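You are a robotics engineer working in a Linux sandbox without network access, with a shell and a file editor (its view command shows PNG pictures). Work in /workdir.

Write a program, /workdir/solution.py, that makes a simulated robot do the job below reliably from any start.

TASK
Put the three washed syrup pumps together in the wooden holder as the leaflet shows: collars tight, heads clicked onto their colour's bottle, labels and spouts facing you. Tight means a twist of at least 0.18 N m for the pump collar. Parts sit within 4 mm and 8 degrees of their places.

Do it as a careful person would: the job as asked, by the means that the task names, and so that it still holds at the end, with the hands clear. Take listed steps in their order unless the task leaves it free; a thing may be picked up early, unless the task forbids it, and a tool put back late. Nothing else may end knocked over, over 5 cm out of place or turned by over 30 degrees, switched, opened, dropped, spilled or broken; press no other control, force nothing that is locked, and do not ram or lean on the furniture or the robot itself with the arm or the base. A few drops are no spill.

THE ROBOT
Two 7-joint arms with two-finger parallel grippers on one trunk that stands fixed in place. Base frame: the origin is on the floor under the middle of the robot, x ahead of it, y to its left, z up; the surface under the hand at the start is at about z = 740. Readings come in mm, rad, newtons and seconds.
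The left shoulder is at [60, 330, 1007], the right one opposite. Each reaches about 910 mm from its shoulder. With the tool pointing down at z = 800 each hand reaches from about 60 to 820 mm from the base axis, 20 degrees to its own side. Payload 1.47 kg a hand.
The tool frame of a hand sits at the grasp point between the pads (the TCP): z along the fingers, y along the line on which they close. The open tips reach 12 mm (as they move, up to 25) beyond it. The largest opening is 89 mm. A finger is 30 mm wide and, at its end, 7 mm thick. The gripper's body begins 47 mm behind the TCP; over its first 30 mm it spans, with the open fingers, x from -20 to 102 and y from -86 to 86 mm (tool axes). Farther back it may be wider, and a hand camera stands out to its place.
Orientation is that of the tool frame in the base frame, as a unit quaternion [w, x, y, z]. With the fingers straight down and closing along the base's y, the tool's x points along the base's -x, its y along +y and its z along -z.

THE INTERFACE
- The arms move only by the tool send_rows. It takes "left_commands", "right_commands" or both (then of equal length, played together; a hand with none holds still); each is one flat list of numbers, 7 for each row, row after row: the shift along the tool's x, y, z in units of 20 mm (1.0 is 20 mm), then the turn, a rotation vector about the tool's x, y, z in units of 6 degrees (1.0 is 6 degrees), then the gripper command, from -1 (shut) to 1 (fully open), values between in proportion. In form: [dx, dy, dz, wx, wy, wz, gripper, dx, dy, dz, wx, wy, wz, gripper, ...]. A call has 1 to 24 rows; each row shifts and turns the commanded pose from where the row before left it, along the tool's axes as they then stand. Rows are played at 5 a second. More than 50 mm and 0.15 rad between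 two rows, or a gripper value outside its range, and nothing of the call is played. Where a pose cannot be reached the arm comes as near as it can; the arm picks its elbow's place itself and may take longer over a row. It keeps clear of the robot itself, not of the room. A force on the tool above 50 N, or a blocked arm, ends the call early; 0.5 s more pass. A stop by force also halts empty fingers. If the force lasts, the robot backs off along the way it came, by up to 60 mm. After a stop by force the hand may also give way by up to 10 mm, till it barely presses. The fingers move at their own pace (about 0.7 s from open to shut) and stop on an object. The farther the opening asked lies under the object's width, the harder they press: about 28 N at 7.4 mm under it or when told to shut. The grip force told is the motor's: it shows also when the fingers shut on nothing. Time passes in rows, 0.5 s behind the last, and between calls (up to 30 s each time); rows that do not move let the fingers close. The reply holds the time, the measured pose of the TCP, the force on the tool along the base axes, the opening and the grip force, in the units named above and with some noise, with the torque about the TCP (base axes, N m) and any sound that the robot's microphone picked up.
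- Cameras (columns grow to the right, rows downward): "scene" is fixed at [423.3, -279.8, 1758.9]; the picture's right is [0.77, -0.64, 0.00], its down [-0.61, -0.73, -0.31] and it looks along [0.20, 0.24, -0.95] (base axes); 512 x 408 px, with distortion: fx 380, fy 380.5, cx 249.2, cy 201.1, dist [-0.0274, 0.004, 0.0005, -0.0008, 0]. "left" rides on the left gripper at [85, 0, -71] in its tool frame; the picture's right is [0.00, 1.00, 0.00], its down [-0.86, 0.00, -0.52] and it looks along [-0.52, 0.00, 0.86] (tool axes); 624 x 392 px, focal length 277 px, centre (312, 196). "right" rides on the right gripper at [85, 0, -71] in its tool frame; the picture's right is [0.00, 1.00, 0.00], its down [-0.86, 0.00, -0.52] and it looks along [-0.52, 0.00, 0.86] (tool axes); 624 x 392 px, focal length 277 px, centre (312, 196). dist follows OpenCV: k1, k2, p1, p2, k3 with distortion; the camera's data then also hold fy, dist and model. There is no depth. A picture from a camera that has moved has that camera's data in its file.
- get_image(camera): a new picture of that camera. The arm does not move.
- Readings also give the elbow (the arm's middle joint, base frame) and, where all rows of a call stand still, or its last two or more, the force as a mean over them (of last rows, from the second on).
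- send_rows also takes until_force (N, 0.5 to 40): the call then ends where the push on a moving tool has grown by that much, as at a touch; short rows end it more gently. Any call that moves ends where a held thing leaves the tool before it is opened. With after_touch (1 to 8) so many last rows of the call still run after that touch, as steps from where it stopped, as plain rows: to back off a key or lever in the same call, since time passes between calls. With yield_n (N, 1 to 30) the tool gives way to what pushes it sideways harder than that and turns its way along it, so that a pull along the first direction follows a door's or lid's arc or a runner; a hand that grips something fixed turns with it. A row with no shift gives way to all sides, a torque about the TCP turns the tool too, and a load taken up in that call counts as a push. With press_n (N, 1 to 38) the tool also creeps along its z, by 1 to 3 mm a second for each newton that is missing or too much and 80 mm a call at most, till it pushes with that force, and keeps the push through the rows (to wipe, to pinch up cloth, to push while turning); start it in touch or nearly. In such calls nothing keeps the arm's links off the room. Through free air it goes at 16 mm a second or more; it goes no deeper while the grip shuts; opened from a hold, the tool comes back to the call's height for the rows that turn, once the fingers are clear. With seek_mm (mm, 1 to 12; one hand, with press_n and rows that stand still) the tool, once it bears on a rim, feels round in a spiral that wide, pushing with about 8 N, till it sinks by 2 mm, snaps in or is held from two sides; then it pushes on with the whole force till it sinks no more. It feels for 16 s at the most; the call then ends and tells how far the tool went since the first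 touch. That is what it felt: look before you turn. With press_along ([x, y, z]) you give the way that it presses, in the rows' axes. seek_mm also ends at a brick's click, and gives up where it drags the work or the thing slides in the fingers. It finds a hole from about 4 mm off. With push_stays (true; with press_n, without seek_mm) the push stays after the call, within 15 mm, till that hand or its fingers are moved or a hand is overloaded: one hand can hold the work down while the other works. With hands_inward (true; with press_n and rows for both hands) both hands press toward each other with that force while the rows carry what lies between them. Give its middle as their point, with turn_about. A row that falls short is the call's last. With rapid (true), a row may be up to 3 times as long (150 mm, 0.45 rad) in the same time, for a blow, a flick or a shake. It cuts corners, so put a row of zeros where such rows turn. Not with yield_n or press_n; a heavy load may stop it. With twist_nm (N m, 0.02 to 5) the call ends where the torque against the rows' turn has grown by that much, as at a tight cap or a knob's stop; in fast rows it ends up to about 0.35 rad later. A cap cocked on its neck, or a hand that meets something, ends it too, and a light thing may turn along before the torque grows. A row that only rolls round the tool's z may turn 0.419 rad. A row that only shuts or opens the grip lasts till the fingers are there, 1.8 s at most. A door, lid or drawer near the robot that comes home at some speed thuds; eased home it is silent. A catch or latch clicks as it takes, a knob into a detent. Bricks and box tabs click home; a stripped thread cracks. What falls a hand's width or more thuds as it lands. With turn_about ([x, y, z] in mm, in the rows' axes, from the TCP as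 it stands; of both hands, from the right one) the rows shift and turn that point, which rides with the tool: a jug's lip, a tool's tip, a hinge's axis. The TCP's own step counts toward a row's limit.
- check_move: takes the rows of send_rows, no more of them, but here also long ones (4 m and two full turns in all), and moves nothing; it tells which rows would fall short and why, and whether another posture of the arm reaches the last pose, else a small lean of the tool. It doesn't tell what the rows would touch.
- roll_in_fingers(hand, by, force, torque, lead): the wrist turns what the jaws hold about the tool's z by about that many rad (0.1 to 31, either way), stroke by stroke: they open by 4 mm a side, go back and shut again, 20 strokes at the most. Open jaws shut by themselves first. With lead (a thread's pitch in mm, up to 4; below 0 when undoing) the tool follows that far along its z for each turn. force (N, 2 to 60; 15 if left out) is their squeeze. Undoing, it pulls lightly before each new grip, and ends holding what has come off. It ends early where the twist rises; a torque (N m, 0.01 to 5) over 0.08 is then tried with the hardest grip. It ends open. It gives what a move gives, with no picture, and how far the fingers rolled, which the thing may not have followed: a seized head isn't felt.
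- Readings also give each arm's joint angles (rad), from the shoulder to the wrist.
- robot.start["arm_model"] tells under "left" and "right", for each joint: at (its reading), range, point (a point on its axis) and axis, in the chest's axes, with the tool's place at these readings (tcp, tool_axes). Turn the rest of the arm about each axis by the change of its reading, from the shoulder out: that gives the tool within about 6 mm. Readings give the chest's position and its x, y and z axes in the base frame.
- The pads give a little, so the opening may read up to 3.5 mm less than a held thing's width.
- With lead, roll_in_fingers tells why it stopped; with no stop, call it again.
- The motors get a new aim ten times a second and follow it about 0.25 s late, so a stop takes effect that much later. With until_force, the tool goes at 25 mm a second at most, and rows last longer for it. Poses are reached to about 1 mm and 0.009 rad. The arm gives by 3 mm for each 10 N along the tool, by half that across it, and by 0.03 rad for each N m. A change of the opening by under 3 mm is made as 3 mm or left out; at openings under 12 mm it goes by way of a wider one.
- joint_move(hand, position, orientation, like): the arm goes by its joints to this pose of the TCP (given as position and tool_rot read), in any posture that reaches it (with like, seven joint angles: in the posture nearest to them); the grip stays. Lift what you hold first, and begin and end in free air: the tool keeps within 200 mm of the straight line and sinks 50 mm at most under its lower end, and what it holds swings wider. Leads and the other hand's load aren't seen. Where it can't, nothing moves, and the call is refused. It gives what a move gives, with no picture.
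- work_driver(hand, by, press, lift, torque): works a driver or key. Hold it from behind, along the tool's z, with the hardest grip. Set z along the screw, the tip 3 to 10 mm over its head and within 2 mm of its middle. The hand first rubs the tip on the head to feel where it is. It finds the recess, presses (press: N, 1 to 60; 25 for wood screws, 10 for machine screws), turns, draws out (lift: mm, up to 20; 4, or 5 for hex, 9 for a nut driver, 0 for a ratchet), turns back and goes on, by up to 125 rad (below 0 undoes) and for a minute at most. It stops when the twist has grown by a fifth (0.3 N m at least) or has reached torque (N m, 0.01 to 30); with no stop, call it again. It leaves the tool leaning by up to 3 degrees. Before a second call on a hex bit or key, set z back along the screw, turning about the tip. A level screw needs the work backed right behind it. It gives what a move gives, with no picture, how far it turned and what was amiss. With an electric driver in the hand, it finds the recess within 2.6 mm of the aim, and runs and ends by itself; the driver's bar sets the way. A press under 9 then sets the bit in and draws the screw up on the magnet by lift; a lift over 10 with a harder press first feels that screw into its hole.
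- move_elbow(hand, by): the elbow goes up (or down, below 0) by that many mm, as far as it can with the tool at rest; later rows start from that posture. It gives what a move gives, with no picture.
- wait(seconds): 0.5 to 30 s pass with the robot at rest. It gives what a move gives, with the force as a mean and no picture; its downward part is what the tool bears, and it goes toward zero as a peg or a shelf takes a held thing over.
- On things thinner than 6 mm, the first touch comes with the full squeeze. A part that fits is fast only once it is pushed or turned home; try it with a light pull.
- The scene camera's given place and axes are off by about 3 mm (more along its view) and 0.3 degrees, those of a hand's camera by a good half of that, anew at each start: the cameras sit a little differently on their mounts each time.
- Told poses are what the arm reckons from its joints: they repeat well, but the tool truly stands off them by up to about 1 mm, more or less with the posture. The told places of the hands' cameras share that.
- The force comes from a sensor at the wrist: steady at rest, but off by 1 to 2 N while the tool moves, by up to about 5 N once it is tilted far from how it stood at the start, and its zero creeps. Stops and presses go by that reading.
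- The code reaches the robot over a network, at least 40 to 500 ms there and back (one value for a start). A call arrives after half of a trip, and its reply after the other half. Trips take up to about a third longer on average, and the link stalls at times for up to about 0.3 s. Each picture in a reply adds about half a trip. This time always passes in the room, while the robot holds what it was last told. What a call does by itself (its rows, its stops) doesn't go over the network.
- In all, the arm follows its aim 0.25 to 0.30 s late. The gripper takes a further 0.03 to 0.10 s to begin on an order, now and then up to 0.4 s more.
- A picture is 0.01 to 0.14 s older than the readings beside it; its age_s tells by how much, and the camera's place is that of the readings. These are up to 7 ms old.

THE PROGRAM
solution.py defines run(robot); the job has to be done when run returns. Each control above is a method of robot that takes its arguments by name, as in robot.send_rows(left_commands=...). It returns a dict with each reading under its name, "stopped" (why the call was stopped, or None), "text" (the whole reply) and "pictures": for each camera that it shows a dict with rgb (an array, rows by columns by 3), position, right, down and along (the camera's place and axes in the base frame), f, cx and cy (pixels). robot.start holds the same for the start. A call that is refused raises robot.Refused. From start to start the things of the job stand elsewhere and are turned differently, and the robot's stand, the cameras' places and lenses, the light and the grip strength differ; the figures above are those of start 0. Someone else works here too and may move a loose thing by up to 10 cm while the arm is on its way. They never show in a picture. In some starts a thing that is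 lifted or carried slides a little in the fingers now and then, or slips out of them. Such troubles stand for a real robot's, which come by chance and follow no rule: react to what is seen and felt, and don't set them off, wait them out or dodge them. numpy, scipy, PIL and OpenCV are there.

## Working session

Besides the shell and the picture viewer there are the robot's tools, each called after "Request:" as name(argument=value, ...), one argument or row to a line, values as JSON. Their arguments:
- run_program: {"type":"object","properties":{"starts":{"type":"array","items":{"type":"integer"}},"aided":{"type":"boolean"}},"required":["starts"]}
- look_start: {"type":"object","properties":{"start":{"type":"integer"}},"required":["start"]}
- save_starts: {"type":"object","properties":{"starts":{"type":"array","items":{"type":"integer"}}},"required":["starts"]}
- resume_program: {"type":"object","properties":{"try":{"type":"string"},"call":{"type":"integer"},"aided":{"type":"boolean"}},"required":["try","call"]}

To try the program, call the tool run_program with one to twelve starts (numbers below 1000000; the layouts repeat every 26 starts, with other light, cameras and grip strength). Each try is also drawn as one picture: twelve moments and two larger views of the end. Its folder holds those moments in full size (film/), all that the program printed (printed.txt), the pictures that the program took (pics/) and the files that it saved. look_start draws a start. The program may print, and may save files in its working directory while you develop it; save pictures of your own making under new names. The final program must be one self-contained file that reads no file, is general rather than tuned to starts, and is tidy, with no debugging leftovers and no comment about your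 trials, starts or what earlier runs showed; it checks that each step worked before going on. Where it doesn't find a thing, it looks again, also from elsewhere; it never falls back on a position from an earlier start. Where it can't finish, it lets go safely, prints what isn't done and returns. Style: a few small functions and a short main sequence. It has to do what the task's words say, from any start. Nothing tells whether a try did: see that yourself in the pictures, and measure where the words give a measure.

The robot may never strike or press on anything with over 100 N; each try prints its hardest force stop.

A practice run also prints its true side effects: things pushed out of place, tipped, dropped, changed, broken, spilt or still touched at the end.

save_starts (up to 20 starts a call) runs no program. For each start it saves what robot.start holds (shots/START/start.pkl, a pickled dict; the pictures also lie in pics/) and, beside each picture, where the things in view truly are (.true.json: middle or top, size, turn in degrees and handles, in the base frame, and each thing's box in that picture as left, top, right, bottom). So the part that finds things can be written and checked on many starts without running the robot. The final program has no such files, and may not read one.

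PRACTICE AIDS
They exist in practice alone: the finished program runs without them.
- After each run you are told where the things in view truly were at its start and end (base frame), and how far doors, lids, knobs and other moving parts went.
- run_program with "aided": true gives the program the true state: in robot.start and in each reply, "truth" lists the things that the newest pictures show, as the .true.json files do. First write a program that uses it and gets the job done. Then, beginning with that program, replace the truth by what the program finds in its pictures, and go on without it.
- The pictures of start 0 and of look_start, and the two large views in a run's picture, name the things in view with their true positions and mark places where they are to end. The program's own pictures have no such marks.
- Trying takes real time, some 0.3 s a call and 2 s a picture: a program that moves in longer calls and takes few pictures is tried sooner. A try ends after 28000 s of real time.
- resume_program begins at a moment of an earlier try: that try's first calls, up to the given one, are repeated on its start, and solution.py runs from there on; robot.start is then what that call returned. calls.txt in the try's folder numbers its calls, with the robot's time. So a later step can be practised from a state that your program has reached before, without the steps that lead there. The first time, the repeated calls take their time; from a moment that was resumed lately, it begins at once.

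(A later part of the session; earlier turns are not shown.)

```bash
cd /workdir && cat src/c_room.py src/d_hand.py
```

```text
# ---------------------------------------------------------------- clearance and reach

# Upright blocks that cover each thing: middle x and y, half length, half width, corner radius, top.
BLOCKS = {
    'bottle': [(0, 0, 25, 25, 6, 103), (0, 0, 14, 14, 14, 126)],
    'barrel': [(0, 0, 14, 14, 14, 125)],
    'piston': [(0, 0, 6, 6, 6, 64)],
    'collar': [(0, 0, 18, 18, 18, 27)],
    'head': [(0, 0, 13, 13, 13, 24), (30, 0, 20, 3.5, 3.5, 21)],
    'holder': [(0, 0, 38, 135, 0, 36), (0, 0, 12, 157, 0, 3)],
    'stand': [(0, 0, 86, 26, 0, 130), (0, 0, 86, 41, 0, 3)],
    'rack': [(0, 0, 80, 25, 0, 24)],
    'board': [(0, 0, 85, 25, 0, 12)] + [(x, 0, 5, 5, 5, 32) for x in (-58, 0, 58)],
    'leaflet': [(125, 0, 125, 232, 0, 100)] + [(172 + 12 * k, 0, 150 - 12 * k, 216, 0, 140 + 40 * k) for k in range(8)],
}
TABLE_BLOCK = (0, 0, 0, 2000, 2000, 0, TABLE + 1.5)


def blocks_of(things):
    """Rows of x, y, yaw (rad), half length, half width, corner radius, top."""
    rows = []
    for thing in things:
        if is_upright(thing.pose):
            for x, y, *size, top in BLOCKS[thing.kind]:
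                middle = apply(thing.pose, (x, y, top))
                rows.append((*middle[:2], np.radians(yaw_of(thing.pose)), *size, middle[2]))
        else:
            for corners in (apply(thing.pose, solid.corners) for solid in SOLIDS[thing.kind]):
                middle, size, yaw = cv2.minAreaRect(np.float32(corners[:, :2]))
                rows.append((*middle, np.radians(yaw), *np.divide(size, 2), 0, corners[:, 2].max()))
    return np.reshape(rows, (-1, 7))


def distances(points, blocks):
    """From each point to each block; below 0 inside."""
    x, y, yaw, length, width, corner, top = blocks.T
    dx, dy = points[:, :1] - x, points[:, 1:2] - y
    u = np.abs(dx * np.cos(yaw) + dy * np.sin(yaw)) - length + corner
    v = np.abs(dy * np.cos(yaw) - dx * np.sin(yaw)) - width + corner
    beside = np.hypot(np.maximum(u, 0), np.maximum(v, 0)) + np.minimum(np.maximum(u, v), 0) - corner
    above = points[:, 2:] - top
    return np.hypot(np.maximum(beside, 0), np.maximum(above, 0)) + np.minimum(np.maximum(beside, above), 0)


def room_at(points, things):
    """The least distance of the points from the table and the things."""
    return distances(points, np.vstack([TABLE_BLOCK, blocks_of(things)])).min()


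def finger_balls(opening):
    """Balls (x, y, z, radius) in the tool frame that cover the fingers."""
    y, tip = opening / 2, tip_reach(opening)
    one = [(x, y + 3.5, tip - 4, 4) for x in (-11, -4, 4, 11)]
    one += [(x, y + 6.5, tip - back, 7) for x in (-9, 0, 9) for back in (15, 27, 39)]
    one += [(0, y + 9 + 27 * k, (tip - 48) * (1 - k) - 58 * k, 10) for k in (0, 0.33, 0.67, 1)]
    return np.array([(x, s * y, z, r) for x, y, z, r in one for s in (-1, 1)])


BODY_BALLS = np.array(
    [(x, y, -57, 11) for x in (-11, 11) for y in (-44, -22, 0, 22, 44)]
    + [(0, y, -80, 27) for y in (-30, 0, 30)] + [(0, y, z, 36) for y in (-18, 18) for z in (-110, -135)]
    + [(0, 0, z, 42) for z in (-170, -210, -255)] + [(93, 0, -80, 25), (66, 0, -105, 10)]
    + [(-51, y, z, 9) for y in (-11, 0, 11) for z in (-89, -102, -116)] + [(-37, 0, -94, 14), (0, -46, -172, 14)])


def wrist_of(side, pose):
    """Where the wrist joint stands, and the direction from the tool's axis to it."""
    along, behind = pose[:3, 2], pose[:3, 3] - 247 * pose[:3, 2]
    inward = (SHOULDER[side] - behind) * [1, 1, 0]
    inward -= along * (inward @ along)
    inward /= np.linalg.norm(inward)
    return behind + 76 * inward, inward


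def reach_left(side, pose):
    """How much farther the arm could stretch; below 0 where the pose is out of its reach."""
    wrist, inward = wrist_of(side, pose)
    span = np.linalg.norm(wrist - SHOULDER[side])
    if pose[:3, 0] @ inward > np.cos(np.radians(14)) or span < 190:
        return -1.0
    return 646 - span


def clearance(side, pose, opening, blocks, own):
    """The least room round the hand and wrist. The fingers may come close to what they stand over or are to grip."""
    fingers = finger_balls(opening)
    points = apply(pose, fingers[:, :3])
    beside = blocks[blocks[:, 6] > np.min(points[:, 2] - fingers[:, 3])]
    room = np.min(distances(points, beside) - fingers[:, 3:], initial=99)
    wrist, inward = wrist_of(side, pose)
    across = np.cross(inward, pose[:3, 2])
    points = np.vstack([apply(pose, BODY_BALLS[:, :3]), wrist + 45 * across, wrist - 45 * across])
    radii = np.append(BODY_BALLS[:, 3], [52, 52])
    to_own = np.min(distances(points, own) - radii[:, None])
    return min(room, np.min(distances(points, blocks) - radii[:, None]), 4 * to_own)


def travel_height(things):
    """The height over which nothing stands in the way."""
    return np.max(blocks_of(thing for thing in things if thing.kind in HEIGHT)[:, 6], initial=TABLE + 139) + 18


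# ---------------------------------------------------------------- ways to hold a part

AROUND = np.arange(0, 360, 15)
# Near each part's top: how far down its axis the pads reach, and its width there.
NEAR_TOP = {'bottle': (70, 49), 'barrel': (117, 27), 'piston': (34, 10), 'collar': (4, 35.5), 'head': (4, 26)}
# Near its foot, which leaves the top to the other hand: how far up its axis the pads reach, and its width there.
NEAR_FOOT = {'bottle': (55, 49), 'barrel': (112, 20.5), 'piston': (30, 13), 'collar': (11, 35.5), 'head': (9.5, 17.5)}
# The same for other places at which a lying part can be shifted.
ELSEWHERE = {'bottle': [(72, 49), (90, 49)], 'barrel': [(45, 6.6), (75, 6.6), (147, 27)], 'piston': [(22, 11), (60, 10), (80, 10)],
             'collar': [(28, 35.5), (46, 35.5)], 'head': []}


def offset_from_above(point, yaw, lean, width):
    """The tool pose whose pads reach down to the given point, with the upright line over it well between them."""
    pose = tool_frame((0, 0, 0), yaw, lean)
    corner = apply(pose, (-11 * np.sign(lean + 1e-6), 0, tip_reach(width) - 4)) - 4 * UP
    inset = np.sign(lean + 1e-6) * np.interp(abs(lean), [0, 40, 60], [11, 0, -3])
    return shifted(pose, point - corner - inset * frame(yaw=yaw)[:3, 0])


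def offset_from_side(limit, depth, yaw, lean, width):
    """The tool pose whose pads reach up the axis to a limit, and past the axis by a depth where they lie across it."""
    pose = tool_frame((0, 0, 0), 0, lean)
    corner = apply(pose, (15 * np.sign(lean), 0, tip_reach(width)))
    past = np.interp(abs(lean), [90, 135, 180], [depth, 0, -15])
    limit -= (10 + depth) * max(0, 1 / np.tan(np.radians(min(abs(lean), 90))))
    return frame(yaw=yaw) @ shifted(pose, (past * np.sign(lean), 0, limit) - corner)


def top_holds(part, leans, for_fitting):
    """Holds with which a part can be stood upright: the tool's pose in the part's frame, the width, and a cost."""
    depth, width = NEAR_TOP[part.kind]
    places = [((0, 0, depth), width, AROUND[::6] if part.kind == 'bottle' else AROUND, 0)]
    if part.kind == 'head':
        places = [((0, 0, depth), width, (off, off + 180), abs(off) / 5) for off in (0, -14, 14, -26, 26)]
    if not for_fitting:
        places += {'bottle': [((0, 0, 108), 27, AROUND, 6)],
                   'head': [((35, 0, 9), 6.2, (0, 180), 12), ((18, 0, 3), 62.5, (-90, 90), 25)]}.get(part.kind, [])
    return [(offset_from_above(point, yaw, lean, width), width, cost)
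            for point, width, yaws, cost in places for yaw, lean in product(yaws, leans) if tilt_of(part.pose) < 50]


def side_holds(part, for_hand_over):
    """The same for a part that has fallen over."""
    places, leans = [NEAR_FOOT[part.kind]], [-90, -110, -135, -150, -165, -180]
    if not for_hand_over:
        places, leans = places + ELSEWHERE[part.kind], leans + [-70, 70, 90, 110, 135, 155]
    yaws = AROUND[::6] if part.kind == 'bottle' else AROUND + np.degrees(np.arctan2(part.pose[2, 1], part.pose[2, 0]))
    return [(offset_from_side(limit, depth, yaw, lean, width), width, cost)
            for (limit, width), (depth, cost), yaw, lean in product(places, ((9, 0), (6, 3), (3.5, 6)), yaws, leans)]


# ---------------------------------------------------------------- choosing a grip

HANDY = 25  # the cost up to which a part is fitted from where it stands
TOP_HEAVY = ('barrel', 'piston')  # these don't stand on the table


@dataclass
class Grip:
    """A way to hold a part: the tool's pose in the part's frame, and the width between the pads."""
    side: str
    offset: np.ndarray
    width: float
    opening: float
    cost: float = 0.0


class Site:
    """A part among the other things."""

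    def __init__(self, part, others):
        stack = [t for t in others if t.kind in HEIGHT and is_upright(t.pose) and gap(t.pose, part.pose) < 8]
        self.part, self.rise = part, travel_height(others) - part.corners[:, 2].min()
        self.blocks = np.vstack([TABLE_BLOCK, blocks_of(t for t in others if t not in stack)])
        self.own = blocks_of([part, *stack])

    def awkwardness(self, side, pose, opening):
        """What it costs to bring a hand down to a pose here and to lift the part; infinite where that can't be done."""
        yaw, lean, roll = tool_angles(pose)
        askew = abs(wrap(yaw - outward(side, pose[:3, 3])))
        if not -51 < lean < 63 or abs(roll) > 31 or (abs(lean) > 25 and askew > 110 - lean):
            return np.inf
        stretch = min(reach_left(side, pose), reach_left(side, shifted(pose, UP * self.rise)))
        if stretch < 0 or (room := clearance(side, pose, opening, self.blocks, self.own)) < 3:
            return np.inf
        return 2 * max(0, 16 - room) + 0.3 * max(0, 30 - stretch) + 0.03 * askew + 0.15 * max(0, askew - 140) + 0.3 * abs(roll)

    def cost_of(self, grip, turn=0):
        return self.awkwardness(grip.side, self.part.pose @ frame(yaw=turn) @ grip.offset, grip.opening)

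    def best_turn(self, grip):
        """The least cost of a grip here, and the turn of the part that gives it. Only round parts may be turned."""
        turns = (0,) if self.part.kind in ('bottle', 'head') else range(0, 360, 20)
        return min((self.cost_of(grip, turn), turn) for turn in turns)

    def grips(self, holds, sides=tuple(SHOULDER)):
        """Those of the holds with which the part can be lifted, the best first."""
        grips = []
        for offset, width, cost in holds:
            slant = 180 - tilt_of(self.part.pose @ offset)
            failed = sum(np.trace(offset[:3, :3].T @ tried.offset[:3, :3]) > 2.8 for tried in self.part.tried)
            for side, (spare, narrow) in product(sides if slant < 63 else (), ((20, 0), (11, 8))):
                grips.append(Grip(side, offset, width, min(width + spare, WIDE)))
                grips[-1].cost = self.cost_of(grips[-1]) + cost + narrow + 0.3 * slant + 12 * failed
        return sorted((grip for grip in grips if grip.cost < np.inf), key=lambda grip: grip.cost)

    def carrying_grips(self):
        return self.grips(top_holds(self.part, (0, -10, 10, -20, 20, 30, 40, 50, 60), for_fitting=False))

    def shifting_grips(self):
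        return self.grips(side_holds(self.part, for_hand_over=False))

    def hand_over_grips(self):
        return self.grips(side_holds(self.part, for_hand_over=True), ['left'])


def fitting_grip(part, seat, others):
    """The best grip of the right hand that takes a part from where it stands to its seat, or None."""
    holds = top_holds(part, (0, -10, 10, -20, 20, 30) if part.kind in TOP_HEAVY else (0,), for_fitting=True)
    grips, there = Site(part, others).grips(holds, ['right'])[:16], Site(Thing(part.kind, seat), others)
    for grip in grips:
        grip.cost += there.best_turn(grip)[0]
    return min((grip for grip in grips if grip.cost < np.inf), key=lambda grip: grip.cost, default=None)


def taking_grip(kind, giving):
    """The grip with which the right hand takes a part from the left: above the left's pads, and across them."""
    yaw, (depth, width) = heading(giving.offset), NEAR_TOP[kind]
    yaw = 180 * round((yaw - 135) / 180) if kind == 'head' else yaw - 90
    return Grip('right', offset_from_above(UP * max(depth, NEAR_FOOT[kind][0] + 4), yaw, 0, width), width, width + 20)


def free_spots(things, near):
    """Places on the table that the right hand reaches from above, the roomy and near ones first."""
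    holder = next(t for t in things if t.kind == 'holder')
    spots = np.array([(x, y, TABLE + 1) for x in range(330, 740, 25) for y in holder.pose[1, 3] + np.arange(-400, 425, 25)])
    room = distances(spots, blocks_of(things)).min(axis=1)
    usable = (room > 45) & (np.linalg.norm(spots - SHOULDER['right'], axis=1) < 690)
    order = np.argsort(0.1 * np.linalg.norm(spots - near, axis=1)[usable] - np.minimum(room[usable], 95))
    return (spots[usable][order] - UP)[:36:3]


def plan_standing(part, grip, seat, others, later):
    """The cost and pose of a free spot on which a part so held can be stood, to be fitted from there later on."""
    best = (np.inf, None)
    for spot, turn in product(free_spots(later, (part.middle + seat[:3, 3]) / 2), (0, -30, 30, -60, 60, -90, 90)):
        moved = Thing(part.kind, frame(spot, outward(grip.side, spot) + turn - tool_angles(grip.offset)[0]))
        cost = Site(moved, others).cost_of(grip)
        if cost < best[0] and (then := fitting_grip(moved, seat, later)) and cost + then.cost < best[0]:
            best = (cost + then.cost, moved.pose)
            if best[0] < 15:
                break
    return best


def plan_laying(part, grip, others):
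    """A pose in which a fallen part so held can be laid down, for the left hand to hand it over from there; or None."""
    tilt, level = tilt_of(part.pose), np.cross(UP, part.pose[:3, 2])
    flat = nudged((0, 0, 0, *level / np.linalg.norm(level) * ((180 if tilt > 135 else 90) - tilt))) @ part.pose
    for spot, turn in product(free_spots(others, (420, 100, TABLE)), (0, 45, -45, 90, -90, 135, -135, 180)):
        moved = Thing(part.kind, frame(yaw=turn - tool_angles(flat @ grip.offset)[0]) @ flat)
        moved.pose = shifted(moved.pose, spot - (*moved.middle[:2], moved.corners[:, 2].min()))
        site = Site(moved, others)
        if site.cost_of(grip) < HANDY and distances(moved.corners, blocks_of(others)).min() > 15:
            if any(then.cost < HANDY for then in site.hand_over_grips()):
                return moved.pose
    return None


def plan_relay(part, seat, others, later):
    """A grip for a part, and the pose in which to set it down; that is None where it is to be handed over."""
    site = Site(part, others)
    for grip in site.carrying_grips()[:40:4] if part.kind not in TOP_HEAVY else []:
        cost, pose = plan_standing(part, grip, seat, others, later)
        if cost < HANDY:
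            return grip, pose
    if not is_upright(part.pose):
        handing, shifting = site.hand_over_grips(), site.shifting_grips()
        if handing and handing[0].cost < shifting[0].cost + 20:
            return handing[0], None
        for grip in shifting[:20:4]:
            if (pose := plan_laying(part, grip, others)) is not None:
                return grip, pose
    raise Trouble(f'there is no way to take the {part.kind}')


# ---------------------------------------------------------------- moving a hand

def line(side, start, end, step=40.0):
    """Poses from start to end, a row apart. The wrist turns the way round that keeps it off its stop."""
    ends = []
    for pose in (start, end):
        yaw, lean, roll = tool_angles(pose)
        ahead = outward(side, pose[:3, 3])
        ends.append(np.array([*pose[:3, 3], ahead + wrap(yaw - ahead), lean, roll]))
    if abs(wrap(ends[1][3] - ends[0][3])) < 10:
        ends[1][3] = ends[0][3] + wrap(ends[1][3] - ends[0][3])
    change = ends[1] - ends[0]
    count = int(max(np.linalg.norm(change[:3]) / step, np.linalg.norm(change[3:]) / 8)) + 1
    return [tool_frame(p[:3], *p[3:]) for p in np.linspace(*ends, count + 1)[1:]]


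class Hand:
    def __init__(self, robot, side):
        self.robot, self.side, self.reply = robot, side, robot.start
        self.asked, self.mount_error = WIDE, np.eye(4)
        self.part = self.grip = self.origin = None

    def reading(self, name):
        return self.reply[f'{self.side}_{name}']

    @property
    def pose(self):
        pose = frame(self.reading('position'))
        pose[:3, :3] = Rotation.from_quat(np.roll(self.reading('tool_rot'), -1)).as_matrix()
        return pose

    @property
    def wound_up(self):
        return abs(self.reading('joint angles')[4]) > 2.2

    def play(self, poses, **options):
        """Goes through the poses, and tells whether it got to the last without being stopped."""
        steps = [np.linalg.inv(a) @ b for a, b in zip([self.pose] + poses, poses)]
        rows = [[*s[:3, 3] / 20, *Rotation.from_matrix(s[:3, :3]).as_rotvec(degrees=True) / 6, 2 * self.asked / WIDE - 1]
                for s in steps]
        for first in range(0, len(rows), 24):
            commands = {f'{self.side}_commands': np.ravel(rows[first:first + 24]).tolist()}
            self.reply = self.robot.send_rows(**commands, **options)
            self.follow_part()
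            if self.reply['stopped']:
                return False
        return True

    def follow_part(self):
        if self.part:
            self.part.pose = self.pose @ np.linalg.inv(self.grip.offset)
            if self.reading('opening') < self.grip.width - 5:
                part, self.part = self.part, None
                part.lost = True
                raise Trouble(f'the {part.kind} slipped out of the fingers')

    def move(self, *poses, within=3.0):
        """Goes through free air, and corrects the last pose till it is within so many mm."""
        path = [pose for start, end in zip([self.pose, *poses], poses) for pose in line(self.side, start, end)]
        for _ in range(4):
            if not self.play(path + [poses[-1]]):
                raise Trouble(f'the {self.side} hand was stopped: {self.reply["stopped"]}')
            miss = np.linalg.norm(apply(self.pose, (0, 0, 40)) - apply(poses[-1], (0, 0, 40)))
            if miss < within:
                return
            path = line(self.side, self.pose, poses[-1])
        if miss > 3:
            raise Short(f'the {self.side} hand fell short by {miss:.0f} mm')

    def feel(self, pose, force=5.0, step=3.0):
        """Goes slowly to a pose or to a touch, and tells by how many mm it stayed short of that pose."""
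        way = (pose - self.pose)[:3, 3]
        self.play(line(self.side, self.pose, pose, step), until_force=force)
        return (pose - self.pose)[:3, 3] @ way / np.linalg.norm(way)

    def rise(self, by):
        """Goes up; along the axis of a held part, if that leans as in a hole."""
        way = self.part.pose[:3, 2] if self.part and tilt_of(self.part.pose) < 50 else UP
        self.play(line(self.side, self.pose, shifted(self.pose, way * by), 15))

    def open_to(self, opening):
        self.asked = min(opening, WIDE)
        self.play([self.pose])

    def close_on(self, part, grip):
        """Feels its way to the grip, which stands open a little short of the part, and shuts it."""
        self.grip, goal = grip, part.pose @ grip.offset
        if self.feel(goal, step=5) > 3:
            raise Trouble(f'the fingers met something on their way to the {part.kind}')
        self.open_to(0)
        if abs(self.reading('opening') - grip.width) > 4:
            raise Trouble(f'the fingers missed the {part.kind}')
        self.part, self.origin = part, part.pose
        part.pose = shifted(part.pose, goal[:3, 1] * (goal[:3, 1] @ (self.pose - goal)[:3, 3]))
        grip.offset = np.linalg.inv(part.pose) @ self.pose

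    def let_go(self):
        self.part = None
        self.open_to(self.grip.opening)

    def roll(self, by, torque, lead):
        """Screws what stands between the fingers by so many rad or up to the torque, and tells how far."""
        self.reply = self.robot.roll_in_fingers(hand=self.side, by=by, force=15, torque=torque, lead=lead)
        self.asked = self.reading('opening')
        return abs(self.reply['fingers rolled'])

    def take_posture(self, pose):
        quaternion = np.roll(Rotation.from_matrix(pose[:3, :3]).as_quat(), 1)
        self.reply = self.robot.joint_move(hand=self.side, position=pose[:3, 3].tolist(), orientation=quaternion.tolist(),
                                           like=[0, 0, 0, 1.8, 0, 1.3, 0])
        self.follow_part()

    def look(self):
        picture = self.robot.get_image(camera=self.side)['pictures'][self.side]
        return View(picture, self.pose, self.reading('opening'), self.mount_error)

    def lowest(self, pose):
        """The height of the lowest point of the hand, or of what it holds, with the tool at this pose."""
        points = apply(pose, [*product((-15, 15), (-50, 50), (25,)), *product((-90, 90), (-90, 90), (-250,)), (112, 0, -60)])
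        if self.part:
            points = np.vstack([points, Thing(self.part.kind, pose @ np.linalg.inv(self.grip.offset)).corners])
        return points[:, 2].min()
```

```bash
cd /workdir && cat src/e_view.py src/f_find.py src/f_findb.py
```

```text
# ---------------------------------------------------------------- pictures

# Each tone's span of hue, saturation and brightness, the table's brightness being 1.
TONES = {
    'red': ((-12, 8), (0.25, 1), (0.3, 9)), 'brown': ((8, 25), (0.22, 1), (0.12, 1.3)), 'wood': ((25, 38), (0.28, 1), (0.25, 9)),
    'yellow': ((38, 58), (0.3, 1), (0.35, 9)), 'green': ((100, 165), (0.17, 1), (0.25, 9)),
    'table': ((-180, 180), (0, 0.15), (0.65, 1.3)), 'grey': ((-180, 180), (0, 0.2), (0.3, 1.4)),
    'black': ((-180, 180), (0, 0.25), (0, 0.6)), 'white': ((-180, 180), (0, 0.14), (1.3, 9)),
}


def bodies_of(things):
    return [(thing.pose, solid) for thing in things for solid in SOLIDS[thing.kind]]


class View:
    """A picture from a hand's camera, with its colours told as multiples of the table's grey."""

    def __init__(self, picture, tool, opening, mount_error):
        self.focal, self.centre = picture['f'], np.array([picture['cx'], picture['cy']]) - 0.5
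        self.camera = np.eye(4)
        self.camera[:3] = np.column_stack([picture[name] for name in ('right', 'down', 'along', 'position')])
        self.camera = self.camera @ mount_error
        self.tool, self.fingers = tool, [(tool, solid) for solid in finger_solids(opening)]
        self.rgb = cv2.GaussianBlur(np.asarray(picture['rgb'], np.float32), (0, 0), 0.6)
        top = self.rgb.max(axis=2)
        greyish = (self.clear_of([]) > 0) & (np.ptp(self.rgb, axis=2) < 0.3 * top) & (top > 50)
        self.rgb /= np.median(self.rgb[greyish], axis=0)
        self.hsv = cv2.cvtColor(self.rgb, cv2.COLOR_RGB2HSV)
        self.hsv[..., 0] = wrap(self.hsv[..., 0])
        self.changes = None

    @property
    def eye(self):
        return self.camera[:3, 3]

    def project(self, points, nudge=np.eye(4)):
        back = np.linalg.inv(self.camera @ nudge).astype(points.dtype)
        local = points @ back[:3, :3].T + back[:3, 3]
        return self.centre + self.focal * local[..., :2] / np.maximum(local[..., 2:], 1)

    def shows(self, pixels, margin=3):
        return np.all(np.abs(pixels - self.centre) < self.centre - margin, axis=-1)

    def tone(self, name):
        if name == 'shaded':
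            return self.shading()
        low, high = np.array(TONES[name], float).T
        return np.float32(cv2.inRange(self.hsv, low, high) > 0)

    def shading(self):
        """Toward 1 where a thin grey thing stands out: by its shading on the grey table, or as dark on white."""
        grey, value = cv2.erode(self.tone('grey'), np.ones((3, 3))), np.ascontiguousarray(self.hsv[..., 2])
        around = cv2.GaussianBlur(value * grey, (0, 0), 6) / (cv2.GaussianBlur(grey, (0, 0), 6) + 1e-3)
        unlike = grey * np.minimum(np.abs(value / (around + 1e-3) - 1), 0.12)
        on_white = cv2.morphologyEx(self.tone('white'), cv2.MORPH_CLOSE, np.ones((25, 25))) * self.tone('grey')
        return np.clip(cv2.GaussianBlur(unlike, (0, 0), 1.5) / 0.05 - 0.3, on_white, 1)

    def compare(self, earlier, gone):
        """Notes where the picture differs from an earlier one from the same place; unknown where things are gone."""
        marks = np.array([(self.eye[0] + x, self.eye[1] + y, TABLE) for x, y in product((-150, 150), repeat=2)])
        warp = cv2.getPerspectiveTransform(np.float32(earlier.project(marks)), np.float32(self.project(marks)))
        new, old = (np.log(view.rgb.mean(axis=2) + 0.05) for view in (self, earlier))
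        old = cv2.warpPerspective(old, warp, old.shape[::-1], borderMode=cv2.BORDER_REPLICATE)
        old += cv2.GaussianBlur(np.clip(new - old, -0.06, 0.06), (0, 0), 15)
        beyond = np.maximum(new - cv2.dilate(old, np.ones((3, 3))), cv2.erode(old, np.ones((3, 3))) - new)
        changes = cv2.morphologyEx(np.clip(beyond / 0.05 - 0.3, 0, 1), cv2.MORPH_CLOSE, np.ones((3, 3)))
        self.changes = np.where(self.clear_of(gone), changes, np.float32(np.nan))

    def clear_of(self, things):
        """1 at the pixels that show neither the fingers nor these things."""
        clear = np.ones(self.rgb.shape[:2], np.float32)
        for pose, solid in self.fingers + bodies_of(things):
            cv2.fillConvexPoly(clear, cv2.convexHull(np.int32(self.project(apply(pose, solid.corners)))), 0)
        return cv2.erode(clear, np.ones((5, 5)))

    def sees(self, points, bodies):
        """Which of the points lie in the picture with nothing in front of them."""
        seen = self.shows(self.project(points))
        sight = points.mean(axis=0) - self.eye
        for pose, solid in self.fingers + bodies:
            middle = apply(pose, solid.middle) - self.eye
            aside = np.linalg.norm(middle - sight * np.clip(middle @ sight / (sight @ sight), 0, 1))
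            if seen.any() and aside < solid.radius + np.linalg.norm(np.ptp(points, axis=0)) / 2:
                back = np.linalg.inv(pose)
                seen[seen] = ~solid.hides(apply(back, points[seen]), apply(back, self.eye))
        return seen


def sample(image, pixels):
    pixels = np.float32(np.clip(pixels, -9, 9999))
    return cv2.remap(image, pixels[..., 0], pixels[..., 1], cv2.INTER_LINEAR)


# ---------------------------------------------------------------- fitting a shape to the edges in pictures

REACH = np.arange(-20, 20.25, 0.5)  # the pixels across an expected edge at which the real one is sought


def visible_edges(thing, view, bodies):
    """Points on the thing's edges as the view should show them, their directions in the picture, and their lengths."""
    eye = apply(np.linalg.inv(thing.pose), view.eye)
    lines = [solid.edges(eye) for solid in SOLIDS[thing.kind]] + [loop(mark) for mark in MARKS.get(thing.kind, [])]
    lines = apply(thing.pose, np.concatenate(lines))
    spans = np.diff(view.project(lines), axis=1)[:, 0]
    lengths = np.linalg.norm(spans, axis=1) + 1e-6
    counts = np.ceil(np.minimum(lengths, 600) / 4).astype(int)
    index = np.repeat(np.arange(len(lines)), counts)
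    share = np.concatenate([(np.arange(n) + 0.5) / n for n in counts])[:, None]
    points = lines[index, 0] * (1 - share) + lines[index, 1] * share
    seen = view.sees(points, bodies + bodies_of([thing]))
    index = index[seen]
    return points[seen], spans[index] / lengths[index, None], np.minimum(lengths / counts, 4)[index]


def edge_evidence(thing, view, bodies, pivot):
    """For each edge point: the contrast met across it, how it shifts with the thing and the camera, and its length."""
    points, along, lengths = visible_edges(thing, view, bodies)
    if len(points) < 8:
        return None
    pixels, across = view.project(points), along[:, ::-1] * [1, -1]
    scan = pixels[:, None] + REACH[:, None] * across[:, None]
    colours = sum(sample(view.rgb, scan + side * along[:, None]) for side in (-1.2, 0, 1.2)) / 3
    contrast = np.linalg.norm(np.gradient(colours, 0.5, axis=1), axis=2) * view.shows(scan, 1)
    contrast = gaussian_filter1d(contrast, 1, axis=1) / np.sqrt(colours.max(axis=2).mean(axis=1, keepdims=True) + 0.05)
    steps = [nudged(by) for by in 0.1 * np.eye(6)]
    moved = [view.project(apply(pivot @ step @ np.linalg.inv(pivot), points)) for step in steps]
    moved += [view.project(points, step) for step in steps]
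    return contrast, np.einsum('kij,ij->ik', np.array(moved) - pixels, across) / 0.1, lengths


def best_guess(contrast, shifts, lengths):
    """Tries many changes of pose, ever closer round the best, for the one that lays the most edge on contrast."""
    table, rows = np.minimum(contrast, 0.15) * lengths[:, None], np.arange(len(lengths))[:, None]
    dice, best = np.random.default_rng(0).normal(size=(400, shifts.shape[1])), np.zeros(shifts.shape[1])
    dice[0] = 0
    for scale, blur in ((1, 3), (0.5, 2), (0.25, 1)):
        tries = best + scale * dice
        columns = np.clip(np.round((shifts @ tries.T - REACH[0]) / 0.5), 0, len(REACH) - 1).astype(int)
        sums = gaussian_filter1d(table, blur, axis=1)[rows, columns].sum(axis=0)
        best = tries[np.argmax(sums * (1 - 0.01 * np.sum(tries ** 2, axis=1)))]
    return best


def nearest_edges(contrast, expected):
    """Where the clearest edge near each expected place lies, and how clear it is."""
    before, middle, after = contrast[:, :-2], contrast[:, 1:-1], contrast[:, 2:]
    peaks = np.where((middle > before) & (middle >= after), middle, 0)
    columns = np.argmax(np.sqrt(peaks) * np.exp(-((REACH[1:-1] - expected[:, None]) / 2.5) ** 2), axis=1)
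    a, b, c = (side[np.arange(len(columns)), columns] for side in (before, middle, after))
    return REACH[columns + 1] + 0.25 * (a - c) / np.minimum(a - 2 * b + c, -1e-6), b


def fit(thing, views, others, spread, pivot=None, camera_spread=np.zeros(6)):
    """Moves a thing onto its edges in the views, and scores it by the share of them that were found.

    spread tells how far it may be off along and about the axes of pivot: by default level ones through its middle.
    With camera_spread the views' camera is corrected too, and that correction is returned.
    """
    if pivot is None:
        pivot = frame(thing.middle)
    spreads, bodies = np.append(spread, camera_spread), bodies_of(others)
    start, so_far, correction, thing.score = thing.pose, np.zeros(12), np.eye(4), 0.0
    for round_ in range(3):
        evidence = [found for found in (edge_evidence(thing, view, bodies, pivot) for view in views) if found]
        if not evidence:
            break
        contrast, shifts, lengths = (np.concatenate(part) for part in zip(*evidence))
        shifts = shifts * spreads
        change = np.zeros(12) if round_ else best_guess(contrast, shifts, lengths)
        for _ in range(4):
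            places, clearness = nearest_edges(contrast, shifts @ change)
            misses = places - shifts @ change
            weights = 0.5 * lengths * np.clip(clearness / 0.06 - 0.25, 0, 1) / (1 + (misses / 0.7) ** 2) ** 2
            change = np.linalg.solve(shifts.T * weights @ shifts + np.eye(12), shifts.T * weights @ places - so_far)
        so_far += change
        thing.pose = pivot @ nudged((so_far * spreads)[:6]) @ np.linalg.inv(pivot) @ start
        thing.score = lengths @ ((np.abs(misses) < 1) & (clearness > 0.035)) / (lengths.sum() + 15)
        for view in views:
            view.camera = view.camera @ nudged((change * spreads)[6:])
        correction = correction @ nudged((change * spreads)[6:])
    return correction


# ---------------------------------------------------------------- finding things

CELL = 2.0
GRID = np.stack(np.meshgrid(np.arange(230, 960, CELL), np.arange(-760, 560, CELL), indexing='ij'), axis=-1)
# For each kind: its tone, the height at which to seek its outline, and the turn after which that outline repeats.
SIGNS = {'holder': ('wood', 35, 180), 'rack': ('white', 24, 180), 'board': ('white', 12, 180), 'bottle': ('brown', 97, 90),
         'barrel': ('white', 139, 1), 'collar': ('black', 20, 1), 'head': (None, 18, 360)}
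# The ways in which a kind may stand, other than upright on the table: the height of its origin, and its roll.
STANCES = {'barrel': [(14, 0)], 'piston': [(4, 0)], 'head': [(0, 0), (12, 0), (24, 180)]}
# How far a standing thing may be from where it is thought to be, along and about the base's axes.
SPREAD = {'bottle': (4, 4, 0.4, 0, 0, 8), 'barrel': (3, 3, 0.5, 0.5, 0.5, 0), 'piston': (2, 2, 0.4, 0.6, 0.6, 0),
          'collar': (4, 4, 0.4, 0, 0, 0), 'head': (4, 4, 1.5, 2, 2, 8),
          'holder': (4, 9, 0, 0, 0, 2), 'rack': (4, 4, 0, 0, 0, 3), 'board': (4, 4, 0, 0, 0, 3)}
RESTING_SPREAD = (3.5, 3.5, 0.3, 0.7, 0.7, 6)
CAMERA_SPREAD = (1.2, 1.2, 2.5, 0.15, 0.15, 0.15)
FOUND, CONFIRMED = 0.5, 0.38  # the scores from which a thing counts as seen: anywhere, and where it was expected


def from_above(views, masks, heights):
    """For each cell of level planes at these heights, the share of the views that show a sign there.

    Each view has two masks: where it shows the sign, and where it is clear of what could be mistaken for that.
    """
    points = np.vstack([np.dstack([GRID, np.full(GRID.shape[:2], TABLE + height)]) for height in heights]).astype(np.float32)
    shown, looks = 0, 0.3
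    for view, (sign, clear) in zip(views, masks):
        pixels = view.project(points)
        shown, looks = shown + sample(sign * clear, pixels), looks + sample(clear, pixels)
    return np.split(shown / looks, len(heights))


def stencil(kind, pose):
    """Weights that sum to 1 over a thing's outline from above, and to -1 over a band round it."""
    half = int(max(np.abs(apply(pose, solid.corners)[:, :2]).max() for solid in SOLIDS[kind]) / CELL) + 8
    inside = np.zeros((2 * half + 1, 2 * half + 1), np.uint8)
    bores = MARKS[kind] if kind == 'barrel' else []
    for points, value in [(solid.corners, 1) for solid in SOLIDS[kind]] + [(bore, 0) for bore in bores]:
        cv2.fillConvexPoly(inside, cv2.convexHull(np.int32(16 * (half + apply(pose, points)[:, 1::-1] / CELL))), value, shift=4)
    band = cv2.dilate(inside, cv2.getStructuringElement(cv2.MORPH_ELLIPSE, (11, 11))) - inside
    return np.float32(inside / inside.sum() - band / band.sum())


def likely_places(kind, shares, period):
    """The level poses at which the kind's outline matches the tone best, and how well."""
    yaws = np.arange(-period // 2, period // 2, 6 if period == 180 else 10)
    matches = np.array([cv2.filter2D(shares ** 1.5, -1, stencil(kind, frame(yaw=yaw))) for yaw in yaws])
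    best = matches.max(axis=0)
    for _ in range(5):
        cell = np.unravel_index(np.argmax(best), best.shape)
        if best[cell] > 0.15:
            yield frame((*GRID[cell], TABLE), yaws[np.argmax(matches[:, cell[0], cell[1]])]), best[cell]
        best[np.linalg.norm(GRID - GRID[cell], axis=-1) < 35] = 0


def nearest_views(views, point, count=4):
    showing = [view for view in views if view.sees(point[None], [])[0]]
    return sorted(showing, key=lambda view: np.hypot(*(view.eye - point)[:2]))[:count]


def places_to_try(kind, colour, views, known):
    if kind == 'piston':
        return [(rack.pose @ frame((x, 0, 0)), 0) for rack in known if rack.kind == 'rack' for x in (-50, 0, 50)]
    tone, height, period = SIGNS[kind]
    hiding = {kind, 'bottle', 'leaflet', 'rack' if kind == 'board' else kind, 'stand' if kind != 'barrel' else kind}
    masks = [(view.tone(tone or colour), view.clear_of(thing for thing in known if thing.kind in hiding)) for view in views]
    return likely_places(kind, from_above(views, masks, [height])[0], period)


def find(kind, colour, views, known):
    """The best match in the views for one more thing of this kind, or None."""
    found = []
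    for place, match in places_to_try(kind, colour, views, known):
        for lift, roll in STANCES.get(kind, [(0, 0)]):
            thing = Thing(kind, place @ frame((0, 0, lift), roll=roll), colour)
            fit(thing, nearest_views(views, thing.middle), known, SPREAD[kind])
            if thing.score > FOUND and all(gap(other.pose, thing.pose) > 20 for other in known if other.kind == kind):
                found.append((thing.score + match, thing))
        if any(thing.score > 0.8 for _, thing in found):
            break
    return max(found, key=lambda pair: pair[0])[1] if found else None


def has_gone(thing, view, others):
    """Whether the view shows bare table where a thing should be."""
    solid = max(SOLIDS[thing.kind], key=lambda solid: np.ptp(solid.corners[:, 1]))
    points = apply(thing.pose, (solid.corners + solid.middle) / 2)
    return view.sees(points, bodies_of(others)).all() and sample(view.tone('table'), view.project(points[None])).mean() > 0.9


def read_label(bottle, views, others):
    """Where a view shows the label's coloured band, notes its colour and turns the bottle's frame toward it."""
    band, best = np.array([(24.5, y, z) for y in range(-12, 13, 4) for z in range(75, 88, 3)]), 0.1
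    for face, view in product([bottle.pose @ frame(yaw=yaw) for yaw in (0, 90, 180, 270)], views):
        points = apply(face, band)
        sight = view.eye - points.mean(axis=0)
        squareness = face[:3, 0] @ sight / np.linalg.norm(sight)
        if squareness > best and view.sees(points, bodies_of(others)).all():
            for colour in COLOURS:
                if sample(view.tone(colour), view.project(points[None])).mean() > 0.7:
                    best, bottle.colour, bottle.pose = squareness, colour, face


def stand_under(barrels):
    ends = max(product(barrels, barrels), key=lambda pair: gap(pair[0].pose, pair[1].pose))
    first, last = (barrel.pose[:3, 3] for barrel in ends)
    return Thing('stand', at_height(frame((first + last) / 2, np.degrees(np.arctan2(*(last - first)[1::-1]))), TABLE))


# ---------------------------------------------------------------- finding a part that lies anyhow

# For each kind: its tone, and what else shows that tone.
LIKENESS = {'bottle': ('brown', ()), 'barrel': ('white', ('stand', 'rack', 'board')), 'piston': ('shaded', ('barrel', 'collar', 'stand')),
            'collar': ('black', ()), 'head': (None, ('bottle',))}
UNSEEN = 0.3  # how far a hidden pixel counts as showing what is sought
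LIKELY, SURE = 0.38, 0.5  # merits of a match, which is its edge score times the root of its cover


def signs(kind, colour, view, known):
    """Where a view shows signs of such a part, and where it is clear of the things that could be mistaken for it."""
    tone, alike = LIKENESS[kind]
    sign, clear = view.tone(tone or colour), view.clear_of(thing for thing in known if thing.kind in (kind, 'leaflet', *alike))
    if kind in TOP_HEAVY and view.changes is not None:
        sign = np.maximum(np.where(np.isnan(view.changes), sign * clear, view.changes), UNSEEN * (1 - view.clear_of(known)))
        clear = view.clear_of(thing for thing in known if thing.kind in ('leaflet', *TOP_HEAVY))
    return sign, clear


def toned_places(kind, colour, views, known, near):
    """Guesses at a part's place, where the views agree that they show its tone; those near a given point come first."""
    heights, masks = (6, 14, 25, 38, 52, 70, 135, 170), [signs(kind, colour, view, known) for view in views]
    shares = np.array([cv2.GaussianBlur(shares ** 2, (0, 0), 2) for shares in from_above(views, masks, heights)])
    best = shares.max(axis=0) / (1 + np.sum((GRID - near[:2]) ** 2, axis=-1) / 300 ** 2)
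    for _ in range(12):
        cell = np.unravel_index(np.argmax(best), best.shape)
        middle = np.array([*GRID[cell], TABLE + heights[np.argmax(shares[:, cell[0], cell[1]])]])
        if best[cell] > 0.1 and room_at(middle[None], known) < 70:
            yield Thing(kind, frame(middle - UP * HEIGHT[kind] / 2), colour)
        best[np.linalg.norm(GRID - GRID[cell], axis=-1) < 40] = 0


class Cover:
    """Tells how much of a part's body would lie on its tone in some views."""

    def __init__(self, part, views, known):
        views = [view for view in views if part.kind in TOP_HEAVY and view.changes is not None] or views
        masks = [signs(part.kind, part.colour, view, known) for view in views]
        masks = [np.where(clear, sign, np.float32(UNSEEN)) for sign, clear in masks]
        self.masks = [0.7 * cv2.GaussianBlur(mask, (0, 0), 1) + 0.3 * cv2.GaussianBlur(mask, (0, 0), 8) for mask in masks]
        self.part, self.views, self.dice = part, views, np.random.default_rng(0)
        solids = SOLIDS[part.kind]
        low, high = np.hstack([0.85 * solid.ends[:, self.dice.integers(36, size=48 // len(solids))]
                               + 0.15 * solid.ends.mean(axis=1, keepdims=True) for solid in solids])
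        self.body = low + self.dice.random((len(low), 1)) * (high - low)

    def of(self, points):
        return np.mean([sample(mask, view.project(np.float32(points))) for view, mask in zip(self.views, self.masks)], axis=(0, 2))

    def best_poses(self, count=200):
        """Where random walks toward more cover end, the best first. They begin at the part's middle, turned anyhow."""
        half = UP * HEIGHT[self.part.kind] / 2
        turns, middles = Rotation.random(count, self.dice).as_matrix(), np.tile(self.part.middle, (count, 1))
        covers = np.zeros(count)
        for scale in np.geomspace(1, 0.05, 140):
            turn = Rotation.from_rotvec(self.dice.normal(0, 0.4 * scale, (count, 3))).as_matrix() @ turns
            middle, points = middles + self.dice.normal(0, 9 * scale, (count, 3)), (self.body - half) @ turn.transpose(0, 2, 1)
            middle[:, 2] = np.maximum(middle[:, 2], TABLE + 1 - points[..., 2].min(axis=1))
            cover = self.of(points + middle[:, None])
            better = cover > covers
            turns[better], middles[better], covers[better] = turn[better], middle[better], cover[better]
        return [nudged((*middles[k], *Rotation.from_matrix(turns[k]).as_rotvec(degrees=True))) @ frame(-half)
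                for k in np.argsort(-covers)]


def differ(kind, pose, other):
    marks = [(0, 0, 0), (0, 0, HEIGHT[kind])] + [(40, 0, 18)] * (kind == 'head')
    return np.linalg.norm(apply(pose, marks) - apply(other, marks), axis=1).max() > 10


def settle(thing):
    """Puts a part that seems to touch the table right on it."""
    if thing.corners[:, 2].min() < TABLE + 3 and thing.kind in HEIGHT:
        if is_upright(thing.pose) and thing.kind not in TOP_HEAVY:
            thing.pose = frame((*thing.middle[:2], TABLE), yaw_of(thing.pose))
        elif not is_upright(thing.pose):
            thing.pose = shifted(thing.pose, UP * (TABLE - thing.corners[:, 2].min()))


def at_rest(part):
    """The nearest pose in which a part can rest on the table: that with the lowest middle."""
    planes = ConvexHull(part.corners - part.middle).equations
    slants = np.degrees(np.arccos(np.clip(-planes[:, 2], -1, 1)))
    *normal, depth = planes[np.argmin(0.02 * slants + 99 * (slants > 20) - planes[:, 3])]
    turn = Rotation.align_vectors(-UP, normal)[0].as_rotvec(degrees=True)
    return nudged((*part.middle[:2], TABLE - depth, *turn)) @ shifted(part.pose, -part.middle)


def match_near(guess, views, known, tries=4):
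    """The best match in the views for a part that lies anyhow near a guess, with its merit."""
    kind, cover, poses, matches = guess.kind, Cover(guess, views, known), [], [(0, Thing(guess.kind, guess.pose))]
    for pose in [guess.pose] + cover.best_poses():
        if len(poses) < 2 * tries and all(differ(kind, pose, other) for other in poses):
            poses += [pose, pose @ frame(UP * HEIGHT[kind], roll=180)]
    starts = [(Thing(kind, pose, guess.colour), (3, 3, 3, 6, 6, 6), 0) for pose in poses]
    starts += [(Thing(kind, at_rest(thing), guess.colour), RESTING_SPREAD, 0.03)
               for thing, *_ in starts if thing.corners[:, 2].min() < TABLE + 8]
    for thing, spread, bonus in starts:
        for _ in range(2):
            fit(thing, views, known, spread)
        sunk = room_at(thing.middle[None], [other for other in known if other.kind != 'stand']) < 0
        if sunk or thing.corners[:, 2].min() < TABLE - 3 or room_at(thing.corners, known) > 10:
            bonus = -0.12
        if all(np.linalg.norm(other.middle - thing.middle) > 12 for other in known if other.kind == kind):
            matches.append((thing.score * cover.of(apply(thing.pose, cover.body)[None])[0] ** 0.5 + bonus, thing))
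    return max(matches, key=lambda match: match[0])


def viewpoints(part, others):
    """A hand, and poses from which it sees a part close by and from several sides."""
    side, site, poses = min(SHOULDER, key=lambda side: np.linalg.norm(SHOULDER[side] - part.middle)), Site(part, others), []
    for quarter in outward(side, part.middle) + np.array([-120, -40, 40, 120]):
        choices = []
        for turn, lean, distance in product((0, -25, 25), (0, 20, 40, 55), (170, 210, 260, 310)):
            pose = tool_frame((0, 0, 0), quarter + turn, lean)
            pose = shifted(pose, part.middle - apply(pose, np.array([85, 0, -71]) + distance * np.array([-0.52, 0, 0.86])))
            if distance > 1.8 * HEIGHT[part.kind]:
                choices.append((2 * site.awkwardness(side, pose, WIDE) + distance / 5 + lean / 3 + abs(turn) / 10, pose))
        poses += [pose for cost, pose in sorted(choices, key=lambda choice: choice[0])[:1] if cost < np.inf]
    return side, poses
```

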